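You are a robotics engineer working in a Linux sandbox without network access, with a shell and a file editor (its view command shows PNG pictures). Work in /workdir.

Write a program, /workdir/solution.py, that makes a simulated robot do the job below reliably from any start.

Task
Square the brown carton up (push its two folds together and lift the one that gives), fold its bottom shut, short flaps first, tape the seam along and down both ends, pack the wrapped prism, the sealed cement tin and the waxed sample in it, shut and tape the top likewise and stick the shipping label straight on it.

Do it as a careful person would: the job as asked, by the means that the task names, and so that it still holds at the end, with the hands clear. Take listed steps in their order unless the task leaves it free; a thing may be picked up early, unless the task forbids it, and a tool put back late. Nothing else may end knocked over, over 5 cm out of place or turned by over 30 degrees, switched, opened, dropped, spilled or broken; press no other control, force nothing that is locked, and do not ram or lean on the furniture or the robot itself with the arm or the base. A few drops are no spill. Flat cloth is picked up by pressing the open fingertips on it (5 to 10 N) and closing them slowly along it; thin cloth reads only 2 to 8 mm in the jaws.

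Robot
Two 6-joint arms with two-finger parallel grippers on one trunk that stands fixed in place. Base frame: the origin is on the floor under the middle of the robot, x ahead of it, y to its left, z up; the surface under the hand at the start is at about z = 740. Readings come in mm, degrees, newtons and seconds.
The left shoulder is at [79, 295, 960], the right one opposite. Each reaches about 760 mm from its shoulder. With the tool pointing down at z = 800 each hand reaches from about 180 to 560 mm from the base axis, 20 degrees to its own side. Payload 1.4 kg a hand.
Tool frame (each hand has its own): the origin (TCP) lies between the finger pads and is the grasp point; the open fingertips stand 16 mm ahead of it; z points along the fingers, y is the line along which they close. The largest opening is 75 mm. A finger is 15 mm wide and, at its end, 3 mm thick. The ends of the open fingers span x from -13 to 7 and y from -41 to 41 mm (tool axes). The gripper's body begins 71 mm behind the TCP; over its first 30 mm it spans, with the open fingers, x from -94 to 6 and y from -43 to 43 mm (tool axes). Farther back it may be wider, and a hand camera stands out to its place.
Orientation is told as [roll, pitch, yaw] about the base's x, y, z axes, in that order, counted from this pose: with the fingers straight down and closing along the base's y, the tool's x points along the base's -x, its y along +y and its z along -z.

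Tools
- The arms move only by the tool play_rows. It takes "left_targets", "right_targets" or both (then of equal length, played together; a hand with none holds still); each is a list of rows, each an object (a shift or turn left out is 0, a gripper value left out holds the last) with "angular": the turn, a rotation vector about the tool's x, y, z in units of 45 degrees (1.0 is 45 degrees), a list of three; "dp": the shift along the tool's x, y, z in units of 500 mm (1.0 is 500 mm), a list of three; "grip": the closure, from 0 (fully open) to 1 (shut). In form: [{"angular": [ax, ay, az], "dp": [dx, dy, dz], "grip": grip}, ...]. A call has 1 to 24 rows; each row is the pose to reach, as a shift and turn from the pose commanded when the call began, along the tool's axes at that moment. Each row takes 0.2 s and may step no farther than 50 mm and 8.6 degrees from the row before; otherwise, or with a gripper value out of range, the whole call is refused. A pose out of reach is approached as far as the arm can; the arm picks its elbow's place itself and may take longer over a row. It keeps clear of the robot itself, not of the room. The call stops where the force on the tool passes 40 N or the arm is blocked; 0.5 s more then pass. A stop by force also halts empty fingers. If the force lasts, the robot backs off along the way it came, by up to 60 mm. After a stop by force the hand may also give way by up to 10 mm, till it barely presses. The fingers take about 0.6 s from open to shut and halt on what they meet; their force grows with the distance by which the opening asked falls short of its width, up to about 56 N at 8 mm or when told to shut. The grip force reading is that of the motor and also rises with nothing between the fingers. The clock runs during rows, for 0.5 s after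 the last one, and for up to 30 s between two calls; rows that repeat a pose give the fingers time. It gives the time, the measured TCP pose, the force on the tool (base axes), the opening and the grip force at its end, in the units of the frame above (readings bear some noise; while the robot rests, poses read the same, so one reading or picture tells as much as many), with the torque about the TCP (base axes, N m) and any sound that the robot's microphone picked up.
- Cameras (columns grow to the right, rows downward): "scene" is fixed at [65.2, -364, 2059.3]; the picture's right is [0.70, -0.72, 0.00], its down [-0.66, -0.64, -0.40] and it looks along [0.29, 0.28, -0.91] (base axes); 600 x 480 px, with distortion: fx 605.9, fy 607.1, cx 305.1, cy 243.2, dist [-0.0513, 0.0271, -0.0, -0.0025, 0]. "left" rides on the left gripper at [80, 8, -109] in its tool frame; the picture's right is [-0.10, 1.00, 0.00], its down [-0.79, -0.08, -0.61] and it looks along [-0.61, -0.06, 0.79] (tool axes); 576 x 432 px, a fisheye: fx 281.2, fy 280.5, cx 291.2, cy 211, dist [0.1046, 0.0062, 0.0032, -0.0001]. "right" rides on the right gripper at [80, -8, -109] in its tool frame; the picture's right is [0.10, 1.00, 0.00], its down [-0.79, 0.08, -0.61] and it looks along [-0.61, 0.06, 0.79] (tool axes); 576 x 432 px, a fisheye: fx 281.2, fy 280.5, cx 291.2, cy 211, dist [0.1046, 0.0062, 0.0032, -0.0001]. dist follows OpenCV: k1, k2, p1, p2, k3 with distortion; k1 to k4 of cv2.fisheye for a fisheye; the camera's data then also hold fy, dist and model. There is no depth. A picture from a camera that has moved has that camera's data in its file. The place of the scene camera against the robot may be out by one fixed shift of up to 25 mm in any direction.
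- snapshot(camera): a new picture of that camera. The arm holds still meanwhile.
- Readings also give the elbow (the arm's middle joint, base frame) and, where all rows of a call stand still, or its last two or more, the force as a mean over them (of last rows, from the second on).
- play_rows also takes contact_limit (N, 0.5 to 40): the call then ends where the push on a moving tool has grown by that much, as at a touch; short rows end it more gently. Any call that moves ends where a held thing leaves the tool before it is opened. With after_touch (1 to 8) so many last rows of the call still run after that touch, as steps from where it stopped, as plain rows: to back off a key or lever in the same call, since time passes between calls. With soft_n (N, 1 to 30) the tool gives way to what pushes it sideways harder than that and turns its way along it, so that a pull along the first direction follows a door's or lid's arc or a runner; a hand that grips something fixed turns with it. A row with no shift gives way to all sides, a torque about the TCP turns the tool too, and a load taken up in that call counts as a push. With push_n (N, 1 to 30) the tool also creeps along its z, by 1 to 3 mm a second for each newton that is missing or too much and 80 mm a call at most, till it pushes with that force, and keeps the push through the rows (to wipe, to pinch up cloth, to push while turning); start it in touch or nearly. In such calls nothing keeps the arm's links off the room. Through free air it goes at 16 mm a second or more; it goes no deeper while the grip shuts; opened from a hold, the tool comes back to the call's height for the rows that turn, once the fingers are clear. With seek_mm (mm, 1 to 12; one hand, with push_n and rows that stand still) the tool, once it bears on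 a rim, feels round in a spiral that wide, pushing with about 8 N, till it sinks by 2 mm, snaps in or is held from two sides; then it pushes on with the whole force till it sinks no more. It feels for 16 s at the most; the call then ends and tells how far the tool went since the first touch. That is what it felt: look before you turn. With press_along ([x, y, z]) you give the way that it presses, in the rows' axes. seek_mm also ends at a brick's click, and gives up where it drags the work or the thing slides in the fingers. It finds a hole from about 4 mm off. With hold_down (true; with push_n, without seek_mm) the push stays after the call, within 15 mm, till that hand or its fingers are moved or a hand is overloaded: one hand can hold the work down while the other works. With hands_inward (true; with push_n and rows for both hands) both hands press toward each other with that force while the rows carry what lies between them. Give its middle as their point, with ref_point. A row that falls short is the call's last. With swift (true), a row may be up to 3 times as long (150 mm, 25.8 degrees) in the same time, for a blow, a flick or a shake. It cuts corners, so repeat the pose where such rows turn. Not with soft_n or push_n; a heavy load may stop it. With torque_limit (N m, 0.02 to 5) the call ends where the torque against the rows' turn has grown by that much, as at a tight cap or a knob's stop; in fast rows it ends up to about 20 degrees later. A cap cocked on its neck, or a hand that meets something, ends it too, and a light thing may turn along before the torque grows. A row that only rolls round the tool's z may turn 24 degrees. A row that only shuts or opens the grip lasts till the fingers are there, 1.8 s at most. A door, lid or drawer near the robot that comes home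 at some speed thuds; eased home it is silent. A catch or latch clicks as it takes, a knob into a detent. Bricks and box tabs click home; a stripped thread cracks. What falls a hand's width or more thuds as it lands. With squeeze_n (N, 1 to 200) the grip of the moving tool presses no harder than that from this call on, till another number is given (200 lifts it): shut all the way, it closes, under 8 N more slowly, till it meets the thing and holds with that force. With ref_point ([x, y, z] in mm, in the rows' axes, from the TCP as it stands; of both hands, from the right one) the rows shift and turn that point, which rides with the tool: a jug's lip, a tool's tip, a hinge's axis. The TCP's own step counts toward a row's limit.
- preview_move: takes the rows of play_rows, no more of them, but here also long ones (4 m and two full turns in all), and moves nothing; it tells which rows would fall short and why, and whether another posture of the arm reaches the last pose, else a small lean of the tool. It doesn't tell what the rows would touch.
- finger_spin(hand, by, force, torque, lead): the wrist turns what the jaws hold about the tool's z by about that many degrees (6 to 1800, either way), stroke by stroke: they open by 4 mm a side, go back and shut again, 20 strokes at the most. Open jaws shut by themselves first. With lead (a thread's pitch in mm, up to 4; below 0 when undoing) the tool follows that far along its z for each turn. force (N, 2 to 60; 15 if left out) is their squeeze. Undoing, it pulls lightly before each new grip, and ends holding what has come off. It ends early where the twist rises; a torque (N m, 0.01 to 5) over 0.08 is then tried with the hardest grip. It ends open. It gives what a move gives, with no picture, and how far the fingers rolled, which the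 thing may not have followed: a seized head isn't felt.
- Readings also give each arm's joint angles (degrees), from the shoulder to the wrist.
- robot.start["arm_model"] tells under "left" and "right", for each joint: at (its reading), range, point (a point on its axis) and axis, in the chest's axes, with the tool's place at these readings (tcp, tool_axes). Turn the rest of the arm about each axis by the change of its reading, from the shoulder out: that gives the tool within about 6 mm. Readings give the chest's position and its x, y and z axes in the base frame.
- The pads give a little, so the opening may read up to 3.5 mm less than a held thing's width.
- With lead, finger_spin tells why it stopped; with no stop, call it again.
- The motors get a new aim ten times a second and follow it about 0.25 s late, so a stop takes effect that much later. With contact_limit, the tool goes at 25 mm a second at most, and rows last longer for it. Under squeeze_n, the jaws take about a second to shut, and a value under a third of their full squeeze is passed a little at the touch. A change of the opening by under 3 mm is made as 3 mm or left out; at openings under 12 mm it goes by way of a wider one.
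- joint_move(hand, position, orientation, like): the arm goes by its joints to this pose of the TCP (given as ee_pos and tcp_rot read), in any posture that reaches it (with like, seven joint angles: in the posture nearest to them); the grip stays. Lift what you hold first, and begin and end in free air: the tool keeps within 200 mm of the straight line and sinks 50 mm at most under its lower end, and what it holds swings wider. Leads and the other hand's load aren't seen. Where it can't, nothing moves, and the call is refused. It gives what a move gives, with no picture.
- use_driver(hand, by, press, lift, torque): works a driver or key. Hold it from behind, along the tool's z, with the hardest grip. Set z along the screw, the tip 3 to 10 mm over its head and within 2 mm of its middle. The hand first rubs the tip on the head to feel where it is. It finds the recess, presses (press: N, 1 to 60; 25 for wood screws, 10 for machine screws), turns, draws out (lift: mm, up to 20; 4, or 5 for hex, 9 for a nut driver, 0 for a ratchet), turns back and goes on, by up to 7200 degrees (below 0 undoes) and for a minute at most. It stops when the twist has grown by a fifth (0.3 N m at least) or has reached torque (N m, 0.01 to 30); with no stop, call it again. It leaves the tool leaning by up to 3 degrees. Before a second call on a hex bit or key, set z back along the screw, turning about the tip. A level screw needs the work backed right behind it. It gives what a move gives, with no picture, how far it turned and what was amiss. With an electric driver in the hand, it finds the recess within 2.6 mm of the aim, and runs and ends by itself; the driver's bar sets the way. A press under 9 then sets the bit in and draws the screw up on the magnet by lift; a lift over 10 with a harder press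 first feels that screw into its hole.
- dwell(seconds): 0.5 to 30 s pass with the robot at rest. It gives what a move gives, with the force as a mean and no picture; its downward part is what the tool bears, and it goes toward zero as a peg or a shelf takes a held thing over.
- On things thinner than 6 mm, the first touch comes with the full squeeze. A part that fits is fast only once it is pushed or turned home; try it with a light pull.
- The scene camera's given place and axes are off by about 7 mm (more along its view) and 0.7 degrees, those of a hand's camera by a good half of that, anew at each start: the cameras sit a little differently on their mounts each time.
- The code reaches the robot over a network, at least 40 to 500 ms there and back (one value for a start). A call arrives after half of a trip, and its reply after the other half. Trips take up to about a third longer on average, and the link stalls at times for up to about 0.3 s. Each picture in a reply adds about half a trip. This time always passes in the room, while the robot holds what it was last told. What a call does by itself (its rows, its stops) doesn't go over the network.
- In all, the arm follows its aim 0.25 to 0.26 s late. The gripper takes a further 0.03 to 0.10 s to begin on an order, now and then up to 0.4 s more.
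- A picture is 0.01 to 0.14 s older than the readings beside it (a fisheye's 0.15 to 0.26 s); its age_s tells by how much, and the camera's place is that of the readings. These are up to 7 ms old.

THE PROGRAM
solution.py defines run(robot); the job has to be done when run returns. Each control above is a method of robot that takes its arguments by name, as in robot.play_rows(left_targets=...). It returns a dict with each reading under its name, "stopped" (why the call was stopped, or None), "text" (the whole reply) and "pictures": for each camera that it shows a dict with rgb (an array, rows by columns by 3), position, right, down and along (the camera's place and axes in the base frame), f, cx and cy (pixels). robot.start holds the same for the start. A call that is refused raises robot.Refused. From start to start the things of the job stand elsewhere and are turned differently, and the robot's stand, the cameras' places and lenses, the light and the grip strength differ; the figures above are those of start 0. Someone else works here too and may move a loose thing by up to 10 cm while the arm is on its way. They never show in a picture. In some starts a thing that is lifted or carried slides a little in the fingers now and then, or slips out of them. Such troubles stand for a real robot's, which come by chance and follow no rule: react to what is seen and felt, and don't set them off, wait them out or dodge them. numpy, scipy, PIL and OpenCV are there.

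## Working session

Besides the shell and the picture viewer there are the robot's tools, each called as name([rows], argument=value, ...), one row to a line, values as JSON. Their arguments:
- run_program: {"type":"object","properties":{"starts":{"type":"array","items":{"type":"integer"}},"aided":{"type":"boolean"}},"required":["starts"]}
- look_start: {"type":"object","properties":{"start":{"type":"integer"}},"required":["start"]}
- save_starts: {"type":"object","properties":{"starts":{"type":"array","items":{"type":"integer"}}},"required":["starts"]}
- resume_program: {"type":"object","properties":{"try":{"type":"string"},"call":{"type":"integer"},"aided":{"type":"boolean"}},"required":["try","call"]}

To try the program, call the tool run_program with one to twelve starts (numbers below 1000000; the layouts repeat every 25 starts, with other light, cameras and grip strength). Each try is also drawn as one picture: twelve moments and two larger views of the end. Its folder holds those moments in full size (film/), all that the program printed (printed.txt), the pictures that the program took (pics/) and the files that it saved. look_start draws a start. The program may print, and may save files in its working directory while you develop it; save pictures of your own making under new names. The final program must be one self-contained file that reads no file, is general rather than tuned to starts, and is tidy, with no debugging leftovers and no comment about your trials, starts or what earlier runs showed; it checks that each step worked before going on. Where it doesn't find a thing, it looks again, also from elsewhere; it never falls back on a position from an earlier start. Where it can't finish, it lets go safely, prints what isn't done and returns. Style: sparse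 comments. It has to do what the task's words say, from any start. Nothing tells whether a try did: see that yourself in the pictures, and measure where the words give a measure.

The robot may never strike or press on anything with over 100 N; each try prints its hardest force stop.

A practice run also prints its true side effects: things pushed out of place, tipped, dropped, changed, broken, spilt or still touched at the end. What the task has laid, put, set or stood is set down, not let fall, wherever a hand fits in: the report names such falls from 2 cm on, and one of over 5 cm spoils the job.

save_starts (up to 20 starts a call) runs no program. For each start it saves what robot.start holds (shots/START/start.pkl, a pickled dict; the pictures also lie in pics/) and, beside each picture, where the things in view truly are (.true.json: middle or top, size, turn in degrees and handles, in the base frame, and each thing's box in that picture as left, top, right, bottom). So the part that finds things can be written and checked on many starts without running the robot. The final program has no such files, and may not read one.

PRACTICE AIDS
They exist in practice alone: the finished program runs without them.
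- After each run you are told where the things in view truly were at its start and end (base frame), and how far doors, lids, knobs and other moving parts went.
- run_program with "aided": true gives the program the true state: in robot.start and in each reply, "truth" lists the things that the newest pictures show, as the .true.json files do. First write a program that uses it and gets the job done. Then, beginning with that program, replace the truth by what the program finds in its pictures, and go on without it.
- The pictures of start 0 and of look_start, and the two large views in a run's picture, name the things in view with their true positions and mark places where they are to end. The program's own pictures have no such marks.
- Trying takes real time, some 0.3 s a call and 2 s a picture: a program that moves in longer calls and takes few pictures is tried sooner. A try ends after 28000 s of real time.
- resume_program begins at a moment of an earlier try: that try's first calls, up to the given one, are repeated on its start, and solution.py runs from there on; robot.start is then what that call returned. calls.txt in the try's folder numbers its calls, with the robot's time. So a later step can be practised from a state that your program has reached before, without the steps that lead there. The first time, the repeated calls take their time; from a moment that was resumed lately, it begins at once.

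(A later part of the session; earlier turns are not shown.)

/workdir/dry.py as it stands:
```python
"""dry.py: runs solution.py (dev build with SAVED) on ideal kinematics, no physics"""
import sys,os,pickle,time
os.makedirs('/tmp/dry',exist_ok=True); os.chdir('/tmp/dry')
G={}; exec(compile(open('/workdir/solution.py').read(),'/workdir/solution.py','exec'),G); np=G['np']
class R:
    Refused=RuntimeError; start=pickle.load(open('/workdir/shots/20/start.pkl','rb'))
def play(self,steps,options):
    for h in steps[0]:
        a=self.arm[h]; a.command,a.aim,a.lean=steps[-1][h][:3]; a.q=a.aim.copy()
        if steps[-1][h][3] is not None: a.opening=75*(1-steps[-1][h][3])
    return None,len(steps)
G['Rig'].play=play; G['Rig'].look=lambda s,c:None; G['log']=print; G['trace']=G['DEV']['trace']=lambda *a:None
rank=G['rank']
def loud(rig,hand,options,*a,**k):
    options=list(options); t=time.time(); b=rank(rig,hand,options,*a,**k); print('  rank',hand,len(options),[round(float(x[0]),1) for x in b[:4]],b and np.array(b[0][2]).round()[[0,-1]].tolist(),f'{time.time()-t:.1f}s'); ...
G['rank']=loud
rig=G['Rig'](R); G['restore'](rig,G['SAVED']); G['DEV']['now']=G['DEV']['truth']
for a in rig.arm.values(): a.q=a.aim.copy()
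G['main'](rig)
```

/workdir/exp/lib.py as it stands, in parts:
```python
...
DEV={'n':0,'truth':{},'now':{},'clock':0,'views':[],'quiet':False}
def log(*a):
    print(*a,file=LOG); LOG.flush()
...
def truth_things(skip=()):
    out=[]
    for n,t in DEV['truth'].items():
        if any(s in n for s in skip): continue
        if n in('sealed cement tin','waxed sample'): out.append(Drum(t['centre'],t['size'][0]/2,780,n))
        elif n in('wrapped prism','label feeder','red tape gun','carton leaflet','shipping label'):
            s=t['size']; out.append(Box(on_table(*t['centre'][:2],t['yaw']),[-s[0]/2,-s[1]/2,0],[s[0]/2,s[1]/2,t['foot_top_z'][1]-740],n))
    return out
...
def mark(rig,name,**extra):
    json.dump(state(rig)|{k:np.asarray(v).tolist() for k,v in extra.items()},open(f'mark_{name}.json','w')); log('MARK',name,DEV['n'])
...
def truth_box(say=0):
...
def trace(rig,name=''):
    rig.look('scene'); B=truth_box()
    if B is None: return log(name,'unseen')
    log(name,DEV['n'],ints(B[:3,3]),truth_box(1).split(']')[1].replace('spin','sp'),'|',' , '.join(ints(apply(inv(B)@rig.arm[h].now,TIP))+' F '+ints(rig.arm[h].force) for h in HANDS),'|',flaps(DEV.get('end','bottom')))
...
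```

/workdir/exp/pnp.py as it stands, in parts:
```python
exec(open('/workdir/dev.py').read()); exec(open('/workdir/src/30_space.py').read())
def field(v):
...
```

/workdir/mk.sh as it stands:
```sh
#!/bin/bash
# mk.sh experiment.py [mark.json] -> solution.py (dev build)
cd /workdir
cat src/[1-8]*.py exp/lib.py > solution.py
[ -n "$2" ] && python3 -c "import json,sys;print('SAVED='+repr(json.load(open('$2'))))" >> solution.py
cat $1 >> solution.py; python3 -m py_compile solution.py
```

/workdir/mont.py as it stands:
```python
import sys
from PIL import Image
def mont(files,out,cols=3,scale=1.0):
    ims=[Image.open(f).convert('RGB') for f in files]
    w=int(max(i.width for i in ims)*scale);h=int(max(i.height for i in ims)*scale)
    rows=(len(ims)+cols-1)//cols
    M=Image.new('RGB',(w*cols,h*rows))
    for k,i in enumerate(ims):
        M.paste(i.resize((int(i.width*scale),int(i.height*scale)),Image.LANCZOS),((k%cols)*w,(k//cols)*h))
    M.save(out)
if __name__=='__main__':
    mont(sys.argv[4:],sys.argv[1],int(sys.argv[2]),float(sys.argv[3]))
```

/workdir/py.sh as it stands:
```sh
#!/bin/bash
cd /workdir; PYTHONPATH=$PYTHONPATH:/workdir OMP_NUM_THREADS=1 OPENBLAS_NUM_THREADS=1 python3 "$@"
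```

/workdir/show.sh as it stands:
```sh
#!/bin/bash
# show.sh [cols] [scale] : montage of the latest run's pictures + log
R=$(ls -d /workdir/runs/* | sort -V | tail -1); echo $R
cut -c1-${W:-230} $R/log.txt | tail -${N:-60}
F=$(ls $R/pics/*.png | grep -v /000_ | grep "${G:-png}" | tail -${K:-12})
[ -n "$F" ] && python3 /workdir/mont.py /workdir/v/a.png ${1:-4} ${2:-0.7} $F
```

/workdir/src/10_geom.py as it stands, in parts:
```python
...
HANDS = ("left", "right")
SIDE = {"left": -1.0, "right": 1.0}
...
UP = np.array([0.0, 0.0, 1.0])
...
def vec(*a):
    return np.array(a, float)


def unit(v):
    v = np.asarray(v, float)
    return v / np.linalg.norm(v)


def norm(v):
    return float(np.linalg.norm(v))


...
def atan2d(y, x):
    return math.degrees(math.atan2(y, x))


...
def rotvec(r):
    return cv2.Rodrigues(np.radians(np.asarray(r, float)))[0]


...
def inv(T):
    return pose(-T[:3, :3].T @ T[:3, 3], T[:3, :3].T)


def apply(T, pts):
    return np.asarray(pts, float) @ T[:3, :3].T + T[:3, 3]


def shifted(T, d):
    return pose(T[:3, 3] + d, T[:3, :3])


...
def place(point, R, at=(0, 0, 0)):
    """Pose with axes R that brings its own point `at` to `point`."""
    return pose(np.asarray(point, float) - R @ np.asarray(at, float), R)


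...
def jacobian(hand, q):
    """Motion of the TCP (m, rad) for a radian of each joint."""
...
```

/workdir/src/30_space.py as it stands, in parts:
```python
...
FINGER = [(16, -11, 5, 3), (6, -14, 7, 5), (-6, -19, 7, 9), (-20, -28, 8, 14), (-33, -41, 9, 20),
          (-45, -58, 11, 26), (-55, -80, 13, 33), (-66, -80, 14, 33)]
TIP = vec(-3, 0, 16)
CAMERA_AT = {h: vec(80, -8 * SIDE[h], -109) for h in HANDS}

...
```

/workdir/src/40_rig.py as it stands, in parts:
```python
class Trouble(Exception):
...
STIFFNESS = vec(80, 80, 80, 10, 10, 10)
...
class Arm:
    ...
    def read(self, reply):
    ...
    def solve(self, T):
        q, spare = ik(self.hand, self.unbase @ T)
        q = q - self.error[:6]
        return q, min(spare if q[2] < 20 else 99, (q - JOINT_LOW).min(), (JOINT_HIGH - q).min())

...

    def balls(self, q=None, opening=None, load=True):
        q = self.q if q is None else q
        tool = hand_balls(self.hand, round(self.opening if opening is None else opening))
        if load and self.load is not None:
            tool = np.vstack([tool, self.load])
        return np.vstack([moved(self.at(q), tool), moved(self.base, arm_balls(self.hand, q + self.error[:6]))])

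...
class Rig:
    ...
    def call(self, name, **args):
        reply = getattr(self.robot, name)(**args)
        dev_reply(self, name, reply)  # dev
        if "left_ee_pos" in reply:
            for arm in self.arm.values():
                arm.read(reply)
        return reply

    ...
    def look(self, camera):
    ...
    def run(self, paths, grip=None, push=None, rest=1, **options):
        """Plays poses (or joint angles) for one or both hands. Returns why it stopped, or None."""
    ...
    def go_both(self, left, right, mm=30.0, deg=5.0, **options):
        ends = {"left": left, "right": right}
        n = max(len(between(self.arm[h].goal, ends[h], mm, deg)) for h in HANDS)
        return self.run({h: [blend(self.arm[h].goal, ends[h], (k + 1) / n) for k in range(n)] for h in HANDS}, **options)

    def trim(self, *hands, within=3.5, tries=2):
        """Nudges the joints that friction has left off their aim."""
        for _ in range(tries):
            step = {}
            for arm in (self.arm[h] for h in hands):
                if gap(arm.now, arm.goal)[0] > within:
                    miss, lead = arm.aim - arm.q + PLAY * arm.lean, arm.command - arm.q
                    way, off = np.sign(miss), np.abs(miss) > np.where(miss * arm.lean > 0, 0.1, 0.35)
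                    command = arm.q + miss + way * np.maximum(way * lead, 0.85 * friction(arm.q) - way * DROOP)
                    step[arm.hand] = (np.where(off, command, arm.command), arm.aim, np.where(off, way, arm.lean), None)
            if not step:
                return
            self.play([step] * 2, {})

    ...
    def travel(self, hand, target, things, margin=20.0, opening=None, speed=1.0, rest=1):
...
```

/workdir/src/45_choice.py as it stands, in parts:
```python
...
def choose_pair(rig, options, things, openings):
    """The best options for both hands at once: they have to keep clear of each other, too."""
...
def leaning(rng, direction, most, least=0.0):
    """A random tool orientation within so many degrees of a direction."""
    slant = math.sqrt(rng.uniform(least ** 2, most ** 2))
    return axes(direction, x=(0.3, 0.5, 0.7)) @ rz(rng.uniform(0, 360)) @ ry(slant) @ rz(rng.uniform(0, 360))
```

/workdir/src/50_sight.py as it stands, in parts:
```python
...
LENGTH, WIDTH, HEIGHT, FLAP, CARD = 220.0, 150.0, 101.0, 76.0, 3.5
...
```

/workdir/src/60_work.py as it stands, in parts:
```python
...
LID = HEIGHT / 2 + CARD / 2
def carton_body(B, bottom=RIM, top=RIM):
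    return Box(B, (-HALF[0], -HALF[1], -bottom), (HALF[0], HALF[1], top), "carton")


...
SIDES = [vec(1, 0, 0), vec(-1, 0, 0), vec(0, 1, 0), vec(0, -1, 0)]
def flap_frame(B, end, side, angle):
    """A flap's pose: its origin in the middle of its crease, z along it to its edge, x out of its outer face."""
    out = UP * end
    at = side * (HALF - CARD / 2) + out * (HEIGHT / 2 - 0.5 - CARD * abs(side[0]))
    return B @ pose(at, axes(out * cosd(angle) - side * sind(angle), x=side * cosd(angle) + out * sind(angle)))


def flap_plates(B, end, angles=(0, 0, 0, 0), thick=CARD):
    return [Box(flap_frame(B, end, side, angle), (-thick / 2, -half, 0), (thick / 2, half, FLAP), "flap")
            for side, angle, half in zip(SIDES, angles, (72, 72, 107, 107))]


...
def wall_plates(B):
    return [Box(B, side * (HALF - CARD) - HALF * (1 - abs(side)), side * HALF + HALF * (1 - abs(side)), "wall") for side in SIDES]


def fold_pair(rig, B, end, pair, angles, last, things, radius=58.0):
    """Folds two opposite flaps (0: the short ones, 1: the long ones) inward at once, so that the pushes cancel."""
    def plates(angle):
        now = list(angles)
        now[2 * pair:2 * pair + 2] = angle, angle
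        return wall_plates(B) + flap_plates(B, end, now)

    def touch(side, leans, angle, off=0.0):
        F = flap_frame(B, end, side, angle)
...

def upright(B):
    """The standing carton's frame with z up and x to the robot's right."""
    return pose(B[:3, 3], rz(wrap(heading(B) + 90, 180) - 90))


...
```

View /workdir/v/a.png

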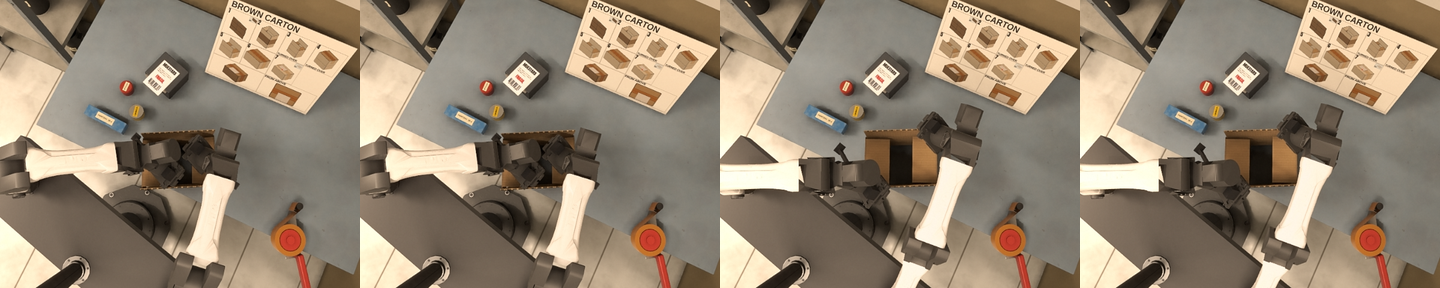

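```bash
cd /workdir && python3 - <<'E'
s=open('/workdir/src/60_work.py').read()
a=s.index("def fold_pair"); b=s.index("def upright")
s=s[:a]+'''def against(F, R, radius):
    """Pose of a shut hand that touches the outside of a flap at its middle, with its tip or with its side."""
    T = place(apply(F, (0, 0, radius)), R, TIP)
    p = apply(inv(F) @ T, SHUT_FINGERS)
    height = p[:, 0] + 2 * np.maximum(0, p[:, 2] - FLAP)
    weight = np.exp((height.min() - height) / 2)
    return shifted(T, F[:3, :3] @ (CARD / 2 - height.min(), -weight @ p[:, 1] / weight.sum(), 0))


def fold_pair(rig, B, pair, first, last, hold, things):
    """Folds two opposite flaps (0: the short ones, 1: the long ones) inward at once, so that the pushes cancel."""
    def plates(angle):
        return wall_plates(B) + (flap_plates(B, 1, (angle, angle, 0, 0))[2:] if pair == 0 else [])

    def touch(side, R, turn, angle, off=0.0):
        F = flap_frame(B, 1, side, angle)
        radius = np.interp(angle, (60, 120), (58, 52))
        return shifted(against(F, rotvec(turn * min(angle, 100) / 100) @ R, radius), F[:3, 0] * off), -F[:3, 0]

    stations = [(a, off, plates(a)) for a, off in ((first, 15), (first, 0), ((first + last) / 2, 0), (last, 0))]

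    def options(sign, h):
        side = SIDES[2 * pair] * SIDE[h] * sign
        inward, best = -B[:3, :3] @ side, unit(-SIDE[h] * B[:3, 0] * (0.6, 0.75)[pair] + B[:3, 1] * 0.15 - UP)
        for _ in range(500):
            end, turn = leaning(rig.rng, best, (12, 22)[pair]), vec(*rig.rng.normal(0, 9, 2), 0)
            way = functools.partial(touch, side, rotvec(-turn) @ end, turn)
            cost = 15 * norm(end[:, 2] - best) + norm(turn) / 8 + 15 * max(0, -way(first)[0][:3, 2] @ inward)
            yield cost, [(way(a, off)[0], body) for a, off, body in stations], way

    cost, ways = min((choose_pair(rig, functools.partial(options, sign), things, dict.fromkeys(HANDS, 0))
                      for sign in (1, -1)[:pair + 1]), key=lambda b: b[0])
    log("fold", pair, round(cost, 1))  # dev
    if ways is None:
        raise Trouble("the flaps are out of reach")

    def play(steps):
        rig.run({h: [ways[h](a, off)[0] for a, off, _ in steps] for h in HANDS},
                push={h: [ways[h](a, off)[1] * f for a, off, f in steps] for h in HANDS})

    for h in HANDS:
        rig.travel(h, ways[h](first, 15)[0], things + [carton_body(B)], opening=0)
    force = (3.8, 4.6)[pair]
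    for last, hold in DEV.get("folds") or [(last, hold)]:
        DEV['chunk'] = DEV.pop('fold', 0)  # dev
        play([(first, off, 0) for off in (10, 5, 0)]
             + [(a, 0, force * min(1, (a - first + 6) / 60)) for a in np.arange(last, first, -5)[::-1]])
        DEV['chunk'] = 0; trace(rig, f"in {last} {hold}")  # dev
        if hold:
            rig.call("dwell", seconds=hold)
        play([(a, (last - a) / 4, 0) for a in np.linspace(last, max(first, last - 60), 7)[1:]])
        trace(rig, "rest"); first = min(DEV['now'][f"brown carton {k} {DEV.get('end', 'bottom')} flap"]['now'] for k in (('left', 'right'), ('front', 'back'))[pair])  # dev
        if first < 15: raise Trouble("not folded")  # dev
    rig.go_both(*[shifted(rig.arm[h].goal, UP * 50 + SIDE[h] * B[:3, 0] * 60) for h in HANDS])


'''+s[b:]
open('/workdir/src/60_work.py','w').write(s)
s=open('/workdir/src/30_space.py').read()
s=s.replace("TIP = vec(-3, 0, 16)\n","""SHUT_FINGERS = np.array([(x, side * thick, z) for a, b in zip(FINGER[:5], FINGER[1:]) for z, *ends, thick in np.linspace(a, b, 8)
                         for x in ends for side in (-1, 1)])
TIP = vec(-3, 0, 16)
""")
open('/workdir/src/30_space.py','w').write(s)
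E
cat > exp/e21.py <<'E'
def main(rig):
    DEV['quiet']=True; rig.look('scene'); B=upright(truth_box()); TH=truth_things(); DEV['fold']=6
    DEV['folds']=[(92,0),(92,20),(115,0),(115,20),(115,30)]
    fold_pair(rig,B,1,0,115,0,TH); rig.call('dwell',seconds=20); trace(rig,'later'); mark(rig,'long')
E
./mk.sh exp/e21.py runs/066_start20/mark_short.json && ./py.sh dry.py 2>&1 | head -8
```

```text
  rank left 500 [1.3, 1.6, 1.8, 2.0] [[53.0, 16.0, 87.0, 40.0, 79.0, -21.0], [45.0, 29.0, 85.0, 31.0, 75.0, -27.0]] 0.1s
  rank right 500 [5.6, 5.6, 6.3, 6.4] [[21.0, 41.0, 60.0, 44.0, 45.0, -67.0], [23.0, 20.0, 106.0, 22.0, 56.0, -72.0]] 0.1s
  rank left 500 [5.6, 5.6, 7.0, 7.7] [[32.0, 44.0, 54.0, 40.0, 51.0, -96.0], [42.0, 31.0, 84.0, 31.0, 70.0, -96.0]] 0.0s
  rank right 500 [1.0, 1.7, 1.8, 2.0] [[37.0, 4.0, 102.0, 50.0, 69.0, -43.0], [29.0, 17.0, 104.0, 34.0, 65.0, -51.0]] 0.1s
fold 1 8.8
Traceback (most recent call last):
  File "/workdir/dry.py", line 19, in <module>
    G['main'](rig)
```

resume_program(try="066_start20", call=115, aided=true)

```text
start 20: the program ran to its end; ended at 250 s after 14 calls; force stops 0; side effects: none; picture: runs/067_start20/film.png
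truly, at the start (base frame, mm): brown carton middle [463.0, -23.0, 742.0], turned -74.0 degrees; wrapped prism middle [385.0, 274.0, 760.0], turned -79.0 degrees; brown carton inside top [420.0, -35.0, 818.0], turned -74.0 degrees; sealed cement tin middle [476.0, 202.0, 760.0], turned -155.0 degrees; waxed sample middle [526.0, 292.0, 760.0], turned -165.0 degrees; shipping label middle [624.0, 200.0, 815.0], turned -95.0 degrees; brown carton left bottom flap middle [371.0, -13.0, 748.0], turned to 0.0 degrees (shut 90.0, open 0.0); brown carton front bottom flap middle [377.0, -48.0, 742.0], turned to 0.0 degrees (shut 90.0, open 0.0); brown carton left wall middle [453.0, 11.0, 748.0], turned to 2.0 degrees (shut 90.0, open 0.0); brown carton back bottom flap middle [419.0, -191.0, 751.0], turned to 0.0 degrees (shut 90.0, open 0.0); brown carton back wall middle [505.0, -167.0, 751.0], turned to 178.0 degrees (shut 90.0, open 0.0); brown carton left top flap middle [534.0, 35.0, 748.0], turned to 0.0 degrees (shut 90.0, open 0.0); brown carton front top flap middle [548.0, 2.0, 742.0], turned to 0.0 degrees (shut 90.0, open 0.0); label feeder middle [650.0, 198.0, 777.0], turned -95.0 degrees; brown carton back top flap middle [590.0, -142.0, 751.0], turned to 0.0 degrees (shut 90.0, open 0.0)
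truly, at the end (base frame, mm): brown carton middle [343.0, -59.0, 866.0], turned -64.0 degrees; wrapped prism middle [385.0, 274.0, 760.0], turned -79.0 degrees; brown carton inside top [412.0, -25.0, 911.0], turned -64.0 degrees; sealed cement tin middle [476.0, 202.0, 760.0], turned -155.0 degrees; waxed sample middle [526.0, 292.0, 760.0], turned -165.0 degrees; shipping label middle [624.0, 200.0, 815.0], turned -95.0 degrees; brown carton front bottom flap middle [342.0, -60.0, 955.0], turned to -1.4 degrees (shut 90.0, open 0.0); brown carton back bottom flap middle [484.0, 4.0, 955.0], turned to -1.4 degrees (shut 90.0, open 0.0); brown carton right bottom flap middle [447.0, -93.0, 911.0], turned to 93.1 degrees (shut 90.0, open 0.0); brown carton left bottom flap middle [379.0, 37.0, 915.0], turned to 87.9 degrees (shut 90.0, open 0.0); brown carton back wall middle [483.0, 3.0, 866.0], turned to 92.6 degrees (shut 90.0, open 0.0); brown carton right wall middle [463.0, -128.0, 866.0], turned to 87.4 degrees (shut 90.0, open 0.0); brown carton left wall middle [363.0, 72.0, 866.0], turned to 87.4 degrees (shut 90.0, open 0.0); brown carton front top flap middle [343.0, -59.0, 778.0], turned to 0.6 degrees (shut 90.0, open 0.0); brown carton right top flap middle [463.0, -128.0, 782.0], turned to -0.0 degrees (shut 90.0, open 0.0); brown carton back top flap middle [483.0, 3.0, 778.0], turned to 1.0 degrees (shut 90.0, open 0.0)
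truly, parts that move: brown carton left bottom flap turns from 90 (shut) to 0 (open) degrees: 0 at the start, 0 to 144.9 on the way, 87.9 at the end; brown carton front bottom flap turns from 90 (shut) to 0 (open) degrees: 0 at the start, -9.8 to 0.1 on the way, -1.4 at the end; brown carton left wall turns from 90 (shut) to 0 (open) degrees: 2 at the start, 2 to 90.6 on the way, 87.4 at the end; brown carton back bottom flap turns from 90 (shut) to 0 (open) degrees: 0 at the start, -14.6 to 0.2 on the way, -1.4 at the end; brown carton back wall turns from 90 (shut) to 0 (open) degrees: 178 at the start, 89.4 to 178 on the way, 92.6 at the end; brown carton left top flap turns from 90 (shut) to 0 (open) degrees: 0 at the start, 0 to 1.2 on the way, 1.2 at the end; brown carton front top flap turns from 90 (shut) to 0 (open) degrees: 0 at the start, 0 to 0.7 on the way, 0.6 at the end; brown carton back top flap turns from 90 (shut) to 0 (open) degrees: 0 at the start, 0 to 1.6 on the way, 1 at the end
```

```bash
cd /workdir && K=8 ./show.sh 4 0.6
```

```text
/workdir/runs/067_start20
fold 1 8.8
 120 414 -28 867  yaw -63.5 sp 179.6 tip -0.1 th 87.5 | 15 63 -111 F 0 2 -1 , 60 -83 -129 F 3 -1 4 | 87 88 -2 -2
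 122 413 -28 866  yaw -63.5 sp 180.0 tip 0.0 th 87.6 | 21 29 -91 F -2 2 -1 , 50 -38 -86 F 3 0 0 | 87 88 -2 0
 124 413 -28 866  yaw -63.4 sp -180.0 tip 0.0 th 87.5 | 22 21 -60 F 0 0 3 , 47 -13 -55 F 3 0 2 | 88 88 -2 0
 126 413 -28 866  yaw -63.5 sp -180.0 tip 0.0 th 87.4 | 30 20 -55 F 0 0 13 , 50 -17 -39 F 0 0 2 | 102 88 -2 -2
in 92 0 127 413 -28 866  yaw -63.5 sp -180.0 tip 0.0 th 87.4 | 30 20 -55 F 0 0 13 , 50 -17 -39 F 0 0 2 | 102 88 -2 -2
rest 129 413 -28 866  yaw -63.5 sp -180.0 tip 0.0 th 87.4 | 16 60 -112 F 3 -2 1 , 58 -66 -111 F -5 -1 -2 | 93 88 -1 -1
Traceback (most recent call last):
  File "solution.py", line 1185, in run
    try: main(rig)
         ~~~~^^^^^
  File "solution.py", line 1291, in main
    fold_pair(rig,B,1,0,115,0,TH); rig.call('dwell',seconds=20); trace(rig,'later'); mark(rig,'long')
    ~~~~~~~~~^^^^^^^^^^^^^^^^^^^^
  File "solution.py", line 1106, in fold_pair
    if first < 15: raise Trouble("not folded")  # dev
                   ^^^^^^^^^^^^^^^^^^^^^^^^^^^
<run_path>.Trouble: not folded
```

View /workdir/v/a.png

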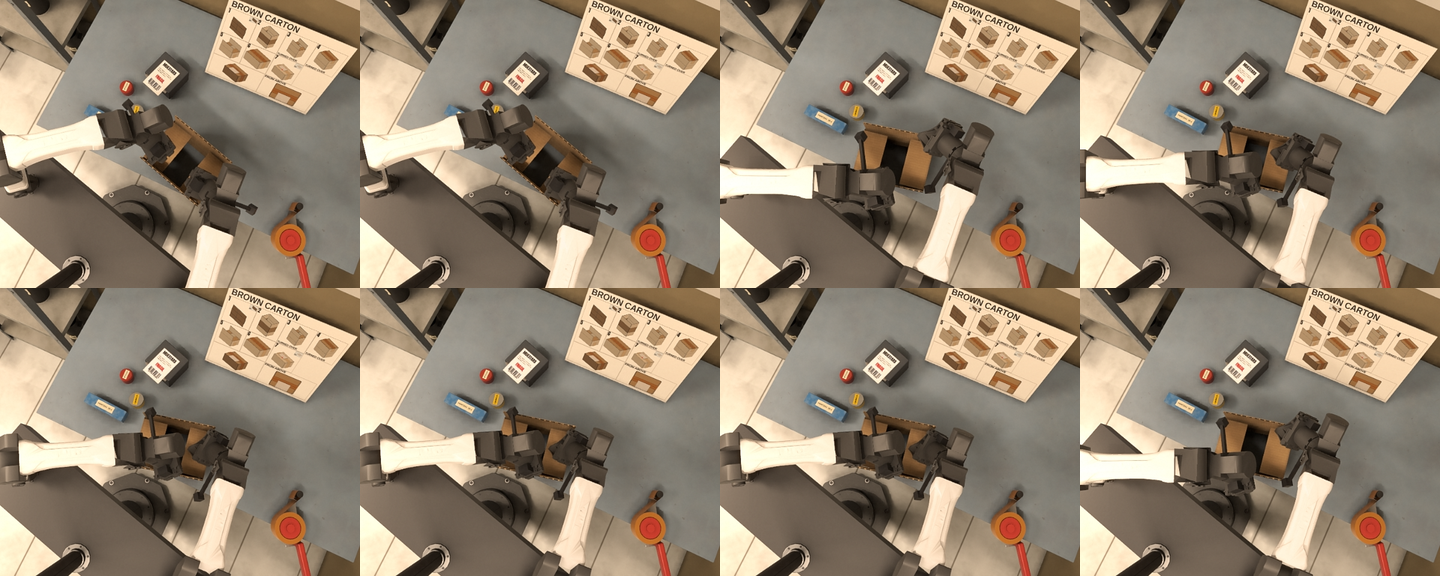

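```bash
cd /workdir && sed -i "s/^    DEV\['folds'\]/    rig.go_both(*[shifted(rig.arm[h].goal,UP*70) for h in HANDS]); DEV['folds']/" exp/e21.py && ./mk.sh exp/e21.py runs/066_start20/mark_short.json
```

```text
(no output)
```

resume_program(try="066_start20", call=115, aided=true)

```text
start 20: the program ran to its end; ended at 287 s after 24 calls; force stops 0; side effects: none; picture: runs/068_start20/film.png
truly, at the start (base frame, mm): brown carton middle [463.0, -23.0, 742.0], turned -74.0 degrees; wrapped prism middle [385.0, 274.0, 760.0], turned -79.0 degrees; brown carton inside top [420.0, -35.0, 818.0], turned -74.0 degrees; sealed cement tin middle [476.0, 202.0, 760.0], turned -155.0 degrees; waxed sample middle [526.0, 292.0, 760.0], turned -165.0 degrees; shipping label middle [624.0, 200.0, 815.0], turned -95.0 degrees; brown carton left bottom flap middle [371.0, -13.0, 748.0], turned to 0.0 degrees (shut 90.0, open 0.0); brown carton front bottom flap middle [377.0, -48.0, 742.0], turned to 0.0 degrees (shut 90.0, open 0.0); brown carton left wall middle [453.0, 11.0, 748.0], turned to 2.0 degrees (shut 90.0, open 0.0); brown carton back bottom flap middle [419.0, -191.0, 751.0], turned to 0.0 degrees (shut 90.0, open 0.0); brown carton back wall middle [505.0, -167.0, 751.0], turned to 178.0 degrees (shut 90.0, open 0.0); brown carton left top flap middle [534.0, 35.0, 748.0], turned to 0.0 degrees (shut 90.0, open 0.0); brown carton front top flap middle [548.0, 2.0, 742.0], turned to 0.0 degrees (shut 90.0, open 0.0); label feeder middle [650.0, 198.0, 777.0], turned -95.0 degrees; brown carton back top flap middle [590.0, -142.0, 751.0], turned to 0.0 degrees (shut 90.0, open 0.0)
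truly, at the end (base frame, mm): brown carton middle [417.0, -55.0, 866.0], turned -98.0 degrees; wrapped prism middle [385.0, 274.0, 760.0], turned -79.0 degrees; brown carton inside top [493.0, -66.0, 911.0], turned -98.0 degrees; sealed cement tin middle [476.0, 202.0, 760.0], turned -155.0 degrees; waxed sample middle [526.0, 292.0, 760.0], turned -165.0 degrees; shipping label middle [624.0, 200.0, 815.0], turned -95.0 degrees; brown carton front bottom flap middle [427.0, -56.0, 954.0], turned to 14.7 degrees (shut 90.0, open 0.0); brown carton back bottom flap middle [539.0, -77.0, 940.0], turned to 52.6 degrees (shut 90.0, open 0.0); brown carton right bottom flap middle [483.0, -141.0, 914.0], turned to 88.4 degrees (shut 90.0, open 0.0); brown carton left bottom flap middle [503.0, 5.0, 915.0], turned to 87.7 degrees (shut 90.0, open 0.0); brown carton back wall middle [569.0, -81.0, 866.0], turned to 91.7 degrees (shut 90.0, open 0.0); brown carton right wall middle [477.0, -179.0, 866.0], turned to 88.3 degrees (shut 90.0, open 0.0); brown carton left wall middle [509.0, 42.0, 866.0], turned to 88.3 degrees (shut 90.0, open 0.0); brown carton front top flap middle [417.0, -55.0, 778.0], turned to -0.3 degrees (shut 90.0, open 0.0); brown carton back top flap middle [567.0, -81.0, 778.0], turned to 2.3 degrees (shut 90.0, open 0.0); brown carton right top flap middle [476.0, -179.0, 782.0], turned to -0.0 degrees (shut 90.0, open 0.0)
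truly, parts that move: brown carton left bottom flap turns from 90 (shut) to 0 (open) degrees: 0 at the start, 0 to 89.6 on the way, 87.7 at the end; brown carton front bottom flap turns from 90 (shut) to 0 (open) degrees: 0 at the start, -1.5 to 43.4 on the way, 14.7 at the end; brown carton left wall turns from 90 (shut) to 0 (open) degrees: 2 at the start, 2 to 90.5 on the way, 88.3 at the end; brown carton back bottom flap turns from 90 (shut) to 0 (open) degrees: 0 at the start, 0 to 89.3 on the way, 52.6 at the end; brown carton back wall turns from 90 (shut) to 0 (open) degrees: 178 at the start, 89.5 to 178 on the way, 91.7 at the end; brown carton left top flap turns from 90 (shut) to 0 (open) degrees: 0 at the start, 0 to 1.2 on the way, 1.2 at the end; brown carton front top flap turns from 90 (shut) to 0 (open) degrees: 0 at the start, -5.5 to 1.1 on the way, -0.3 at the end; brown carton back top flap turns from 90 (shut) to 0 (open) degrees: 0 at the start, 0 to 13.1 on the way, 2.3 at the end
```

```bash
cd /workdir && K=4 ./show.sh 4 0.6
```

```text
/workdir/runs/068_start20
fold 1 8.8
 121 432 -63 866  yaw -91.9 sp 180.0 tip -0.0 th 90.1 | 9 79 -109 F -4 3 0 , -17 -88 -109 F 6 0 0 | 87 88 5 7
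 123 435 -69 866  yaw -93.7 sp 180.0 tip -0.0 th 88.1 | 6 68 -100 F -8 2 4 , -15 -66 -103 F 9 2 3 | 87 88 17 23
 125 435 -69 866  yaw -93.6 sp 180.0 tip -0.0 th 88.2 | 7 60 -75 F -7 0 10 , -11 -60 -87 F 9 0 6 | 88 88 43 38
 127 437 -69 866  yaw -93.6 sp -180.0 tip 0.0 th 88.2 | 12 78 -57 F -8 1 12 , -9 -68 -77 F 6 -2 8 | 88 88 42 38
in 92 0 128 437 -69 866  yaw -93.6 sp -180.0 tip 0.0 th 88.2 | 12 78 -57 F -8 1 12 , -9 -68 -77 F 6 -2 8 | 88 88 42 38
rest 130 436 -59 866  yaw -87.5 sp -179.9 tip 0.0 th 87.6 | 6 68 -112 F 2 -2 1 , -5 -66 -117 F -2 0 -1 | 88 88 21 21
in 92 20 132 465 -60 866  yaw -88.2 sp 180.0 tip -0.0 th 87.4 | 11 85 -51 F -3 1 8 , -2 -4 -55 F 1 0 4 | 90 90 22 89
rest 135 481 -59 866  yaw -89.8 sp 180.0 tip -0.0 th 87.4 | 10 113 -111 F 2 -3 1 , -8 -16 -114 F -4 0 -1 | 90 90 19 53
in 115 0 137 498 -59 865  yaw -89.8 sp 179.4 tip 0.0 th 87.7 | 4 95 -35 F 2 1 9 , 3 31 -43 F -5 -1 10 | 89 88 5 61
rest 139 493 -68 866  yaw -98.3 sp 180.0 tip 0.0 th 88.3 | 15 101 -100 F 0 -1 -2 , -11 20 -104 F -3 -1 -1 | 88 88 15 53
Traceback (most recent call last):
  File "solution.py", line 1185, in run
    try: main(rig)
         ~~~~^^^^^
  File "solution.py", line 1291, in main
    fold_pair(rig,B,1,0,115,0,TH); rig.call('dwell',seconds=20); trace(rig,'later'); mark(rig,'long')
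    ~~~~~~~~~^^^^^^^^^^^^^^^^^^^^
  File "solution.py", line 1106, in fold_pair
    if first < 15: raise Trouble("not folded")  # dev
                   ^^^^^^^^^^^^^^^^^^^^^^^^^^^
<run_path>.Trouble: not folded
```

View /workdir/v/a.png

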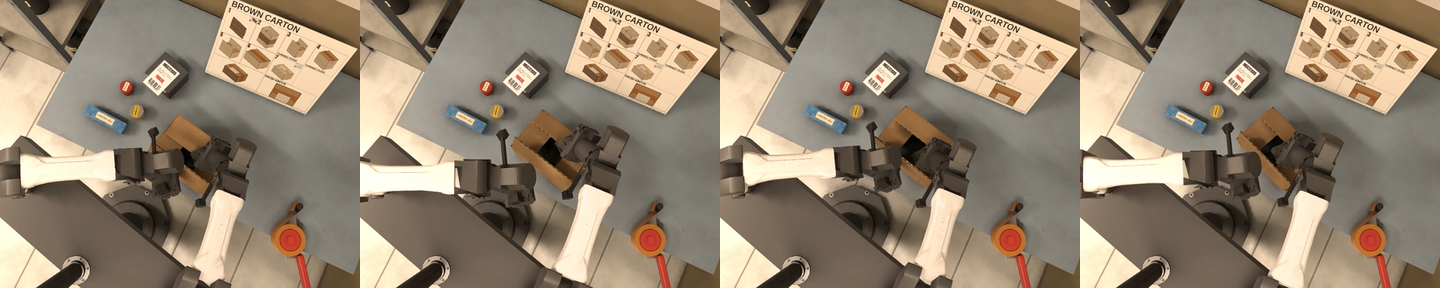

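```bash
cd /workdir
python3 - <<'E'
s=open('/workdir/src/40_rig.py').read()
s=s.replace('''    def trim(self,''','''    def follow(self, paths, push, most, rows=3):
        """Plays paths against a load, adding up to `most` newtons to the expected push where a hand falls behind."""
        extra = {h: np.zeros(3) for h in paths}
        for k in range(0, max(map(len, paths.values())), rows):
            stopped = self.run({h: path[k:k + rows] for h, path in paths.items()}, rest=0,
                               push={h: [force + extra[h] for force in push[h][k:k + rows]] for h in paths})
            if stopped:
                return stopped
            for h in paths:
                extra[h] += 0.7 * self.arm[h].force_for((self.arm[h].goal - self.arm[h].now)[:3, 3])
                extra[h] *= min(1, most / (norm(extra[h]) + 1e-9))
        return None

    def trim(self,''')
s=s.replace('''    def balls(self, q=None''','''    def force_for(self, shift):
        """The force that moves the tool so far against the joints' give."""
        J = jacobian(self.hand, self.q)[:3]
        return np.linalg.solve(1000 * (J / STIFFNESS) @ J.T + 0.5 * np.eye(3), shift)

    def balls(self, q=None''')
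open('/workdir/src/40_rig.py','w').write(s)
s=open('/workdir/src/60_work.py').read()
s=s.replace('''        rig.run({h: [ways[h](a, off)[0] for a, off, _ in steps] for h in HANDS},
                push={h: [ways[h](a, off)[1] * f for a, off, f in steps] for h in HANDS})

    for h''','''        rig.follow({h: [ways[h](a, off)[0] for a, off, _ in steps] for h in HANDS},
                   {h: [ways[h](a, off)[1] * f for a, off, f in steps] for h in HANDS}, 5, rows)

    for h''').replace("def play(steps):\n        rig.follow","def play(steps, rows=3):\n        rig.follow")
s=s.replace("force = (3.8, 4.6)[pair]","force = (4.2, 6.5)[pair]").replace("min(1, (a - first + 6) / 60)","min(1, (a - first + 3) / (20 + first / 2))").replace("7)[1:]])","7)[1:]], 6)")
open('/workdir/src/60_work.py','w').write(s)
E
sed -i "s/DEV\['folds'\]=.*/DEV['folds']=[(92,0),(92,30),(100,30),(100,30)]/" exp/e21.py && ./mk.sh exp/e21.py runs/066_start20/mark_short.json
```

```text
(no output)
```

resume_program(try="066_start20", call=115, aided=true)

```text
start 20: the program ran to its end; ended at 254 s after 23 calls; force stops 0; side effects: none; picture: runs/069_start20/film.png
truly, at the start (base frame, mm): brown carton middle [463.0, -23.0, 742.0], turned -74.0 degrees; wrapped prism middle [385.0, 274.0, 760.0], turned -79.0 degrees; brown carton inside top [420.0, -35.0, 818.0], turned -74.0 degrees; sealed cement tin middle [476.0, 202.0, 760.0], turned -155.0 degrees; waxed sample middle [526.0, 292.0, 760.0], turned -165.0 degrees; shipping label middle [624.0, 200.0, 815.0], turned -95.0 degrees; brown carton left bottom flap middle [371.0, -13.0, 748.0], turned to 0.0 degrees (shut 90.0, open 0.0); brown carton front bottom flap middle [377.0, -48.0, 742.0], turned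 to 0.0 degrees (shut 90.0, open 0.0); brown carton left wall middle [453.0, 11.0, 748.0], turned to 2.0 degrees (shut 90.0, open 0.0); brown carton back bottom flap middle [419.0, -191.0, 751.0], turned to 0.0 degrees (shut 90.0, open 0.0); brown carton back wall middle [505.0, -167.0, 751.0], turned to 178.0 degrees (shut 90.0, open 0.0); brown carton left top flap middle [534.0, 35.0, 748.0], turned to 0.0 degrees (shut 90.0, open 0.0); brown carton front top flap middle [548.0, 2.0, 742.0], turned to 0.0 degrees (shut 90.0, open 0.0); label feeder middle [650.0, 198.0, 777.0], turned -95.0 degrees; brown carton back top flap middle [590.0, -142.0, 751.0], turned to 0.0 degrees (shut 90.0, open 0.0)
truly, at the end (base frame, mm): brown carton middle [281.0, -36.0, 866.0], turned -105.0 degrees; wrapped prism middle [385.0, 274.0, 760.0], turned -79.0 degrees; brown carton inside top [355.0, -55.0, 911.0], turned -105.0 degrees; sealed cement tin middle [476.0, 202.0, 760.0], turned -155.0 degrees; waxed sample middle [526.0, 292.0, 760.0], turned -165.0 degrees; shipping label middle [624.0, 200.0, 815.0], turned -95.0 degrees; brown carton back bottom flap middle [421.0, -78.0, 955.0], turned to 11.0 degrees (shut 90.0, open 0.0); brown carton front bottom flap middle [304.0, -42.0, 947.0], turned to 38.2 degrees (shut 90.0, open 0.0); brown carton left bottom flap middle [372.0, 14.0, 915.0], turned to 88.0 degrees (shut 90.0, open 0.0); brown carton right bottom flap middle [337.0, -129.0, 915.0], turned to 86.8 degrees (shut 90.0, open 0.0); brown carton back wall middle [428.0, -80.0, 866.0], turned to 92.0 degrees (shut 90.0, open 0.0); brown carton left wall middle [383.0, 50.0, 866.0], turned to 88.0 degrees (shut 90.0, open 0.0); brown carton right wall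 middle [326.0, -166.0, 866.0], turned to 88.0 degrees (shut 90.0, open 0.0); brown carton back top flap middle [429.0, -80.0, 778.0], turned to -0.7 degrees (shut 90.0, open 0.0); brown carton front top flap middle [281.0, -36.0, 778.0], turned to 0.2 degrees (shut 90.0, open 0.0); brown carton left top flap middle [383.0, 50.0, 782.0], turned to 1.2 degrees (shut 90.0, open 0.0)
truly, parts that move: brown carton left bottom flap turns from 90 (shut) to 0 (open) degrees: 0 at the start, 0 to 89.3 on the way, 88 at the end; brown carton front bottom flap turns from 90 (shut) to 0 (open) degrees: 0 at the start, -1.5 to 65.7 on the way, 38.2 at the end; brown carton left wall turns from 90 (shut) to 0 (open) degrees: 2 at the start, 2 to 90.5 on the way, 88 at the end; brown carton back bottom flap turns from 90 (shut) to 0 (open) degrees: 0 at the start, 0 to 32.5 on the way, 11 at the end; brown carton back wall turns from 90 (shut) to 0 (open) degrees: 178 at the start, 89.5 to 178 on the way, 92 at the end; brown carton left top flap turns from 90 (shut) to 0 (open) degrees: 0 at the start, 0 to 1.2 on the way, 1.2 at the end; brown carton front top flap turns from 90 (shut) to 0 (open) degrees: 0 at the start, 0 to 7.7 on the way, 0.2 at the end; brown carton back top flap turns from 90 (shut) to 0 (open) degrees: 0 at the start, -1.9 to 1 on the way, -0.7 at the end
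```

```bash
cd /workdir && K=4 ./show.sh 4 0.6
```

```text
/workdir/runs/069_start20
fold 1 8.8
 121 432 -62 866  yaw -91.9 sp 180.0 tip -0.0 th 90.5 | 11 89 -109 F -2 2 -2 , -18 -100 -110 F 4 1 1 | 87 88 -2 0
 123 432 -62 867  yaw -91.7 sp -179.8 tip 0.0 th 90.1 | 6 73 -108 F -7 4 -1 , -19 -78 -104 F 9 1 1 | 87 88 10 14
 125 430 -66 866  yaw -91.6 sp -179.9 tip 0.0 th 88.0 | 2 60 -105 F -9 3 3 , -16 -69 -101 F 10 2 2 | 87 88 23 20
 127 420 -69 866  yaw -92.5 sp -180.0 tip -0.0 th 88.0 | 1 37 -93 F -6 1 2 , -15 -68 -101 F 10 1 3 | 87 88 48 21
 129 416 -69 866  yaw -92.8 sp -179.9 tip 0.0 th 88.2 | 1 27 -78 F -5 -2 4 , -13 -61 -93 F 10 0 5 | 88 89 66 32
 131 363 -69 866  yaw -93.6 sp -178.1 tip -0.9 th 87.4 | -10 -40 -61 F -1 -1 1 , -16 -105 -73 F 2 -1 3 | 88 89 40 12
 133 346 -57 865  yaw -103.2 sp -178.6 tip 0.1 th 88.1 | -17 -58 -40 F -1 1 3 , -16 -88 -40 F 2 0 2 | 87 88 38 8
 135 349 -58 866  yaw -103.2 sp -179.8 tip 0.0 th 88.0 | -15 -59 -40 F -1 2 2 , -17 -89 -40 F 0 -1 3 | 87 88 38 9
in 92 0 136 349 -58 866  yaw -103.2 sp -179.8 tip 0.0 th 88.0 | -15 -59 -40 F -1 2 2 , -17 -89 -40 F 0 -1 3 | 87 88 38 9
rest 138 355 -58 866  yaw -104.8 sp -180.0 tip -0.0 th 88.0 | 9 -16 -114 F 2 -2 1 , -43 -138 -113 F -3 0 -1 | 87 88 38 11
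Traceback (most recent call last):
  File "solution.py", line 1203, in run
    try: main(rig)
         ~~~~^^^^^
  File "solution.py", line 1309, in main
    fold_pair(rig,B,1,0,115,0,TH); rig.call('dwell',seconds=20); trace(rig,'later'); mark(rig,'long')
    ~~~~~~~~~^^^^^^^^^^^^^^^^^^^^
  File "solution.py", line 1124, in fold_pair
    if first < 15: raise Trouble("not folded")  # dev
                   ^^^^^^^^^^^^^^^^^^^^^^^^^^^
<run_path>.Trouble: not folded
```

View /workdir/v/a.png

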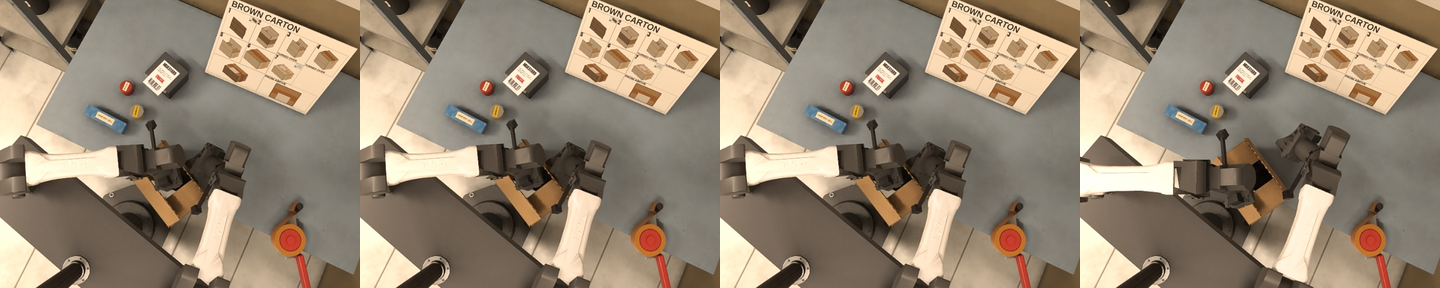

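```bash
cd /workdir
python3 - <<'E'
s=open('/workdir/src/60_work.py').read()
a=s.index("def fold_pair"); b=s.index("def upright")
s=s[:a]+'''def fold_pair(rig, B, pair, first, last, hold, things):
    """Folds two opposite flaps (0: the short ones, 1: the long ones) inward at once, so that the pushes cancel.
    Till the creases have broken, the fingers' slanted sides bear on the flaps' edges, which also holds the carton down."""
    slant = 42
    walls = wall_plates(B) + (flap_plates(B, 1)[2:] if pair == 0 else [])

    def touch(side, apart, R, turn, angle, off=0.0):
        F = flap_frame(B, 1, side, angle)
        radius = np.interp(angle, (0, 40, 65, 90, 120), (48, 44, 55, 57, 52))
        T = against(F, rotvec(turn * np.interp(angle, (40, 95), (0, 1))) @ R, radius)
        return shifted(T, F[:3, 0] * off + apart * np.interp(angle, (50, 85), (0, 1)))

    def force(side, angle):
        moment = (0.68, 1)[pair] * np.interp(angle, (20, 45, 90), (0.5, 0.38, 0.34)) * np.clip((angle - first) / (12 + first / 2), 0, 1)
        return -flap_frame(B, 1, side, max(angle, slant))[:3, 0] * moment / np.interp(angle, (15, 30, 50), (0.068, 0.074, 0.054))

    def options(sign, h):
        side, outward = SIDES[2 * pair] * SIDE[h] * sign, SIDE[h] * B[:3, 0]
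        F, best = flap_frame(B, 1, side, 0), unit(B[:3, 1] * 0.15 - outward * 0.6 - UP)
        for _ in range(1200):
            R = leaning(rig.rng, best - UP * 0.5, 25)
            miss = abs(atan2d((against(F, R, 42) - against(F, R, 58))[:3, 3] @ F[:3, 0], 16) - slant) if first < slant else 0
            if miss < 10:
                end = leaning(rig.rng, best, (10, 20)[pair])[:, 2]
                turn = np.degrees(np.cross(R[:, 2], end))
                way = functools.partial(touch, side, outward * 15 * pair, R, turn)
                steps = [(way(first, 15), [carton_body(B, top=LID)])] + [(way(a), walls) for a in (max(first, slant), 70, last)]
                yield 10 * norm(end - best) + norm(turn) / 10 + miss / 2, steps, (way, side)

    cost, ways = min((choose_pair(rig, functools.partial(options, sign), things, dict.fromkeys(HANDS, 0))
                      for sign in (1, -1)[:pair + 1]), key=lambda b: b[0])
    log("fold", pair, round(cost, 1))  # dev
    if ways is None:
        raise Trouble("the flaps are out of reach")
    for h in HANDS:
        rig.travel(h, ways[h][0](first, 15), things + [carton_body(B)], opening=0)
    for last, hold in DEV.get("folds") or [(last, hold)]:
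        DEV['chunk'] = DEV.pop('fold', 0)  # dev
        steps = [(first, off) for off in (10, 5, 0)] + [(a, 0) for a in np.arange(last, first, -5)[::-1]]
        rig.follow({h: [ways[h][0](*step) for step in steps] for h in HANDS},
                   {h: [force(ways[h][1], a) for a, _ in steps] for h in HANDS}, 3)
        DEV['chunk'] = 0; trace(rig, f"in {last} {hold}")  # dev
        if hold:
            rig.call("dwell", seconds=hold)
        rig.run({h: [ways[h][0](a, (last - a) / 4) for a in np.linspace(last, last * 0.55, 8)] for h in HANDS})
        trace(rig, "rest"); first = min(DEV['now'][f"brown carton {k} {DEV.get('end', 'bottom')} flap"]['now'] for k in (('left', 'right'), ('front', 'back'))[pair])  # dev
        if first < 35: raise Trouble("not folded")  # dev
    rig.go_both(*[shifted(rig.arm[h].goal, UP * 65 + SIDE[h] * B[:3, 0] * 40) for h in HANDS])


'''+s[b:]
open('/workdir/src/60_work.py','w').write(s)
E
./mk.sh exp/e21.py runs/066_start20/mark_short.json && ./py.sh dry.py 2>&1 | head -6
```

```text
  rank left 234 [2.4, 2.5, 2.5, 2.7] [[47.0, 19.0, 87.0, 40.0, 63.0, 8.0], [42.0, 31.0, 82.0, 35.0, 76.0, 4.0]] 0.0s
  rank right 380 [3.0, 4.5, 4.8, 4.8] [[21.0, 39.0, 59.0, 45.0, 74.0, -1.0], [23.0, 29.0, 87.0, 40.0, 73.0, -3.0]] 0.1s
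  rank left 375 [10.2, 13.1, 13.2, 14.7] [[36.0, 46.0, 50.0, 40.0, 67.0, -73.0], [39.0, 40.0, 65.0, 50.0, 66.0, -79.0]] 0.0s
  rank right 242 [2.9, 3.7, 3.7, 3.8] [[33.0, 4.0, 108.0, 42.0, 71.0, 36.0], [18.0, 22.0, 103.0, 33.0, 58.0, 22.0]] 0.0s
fold 1 14.2
Traceback (most recent call last):
```

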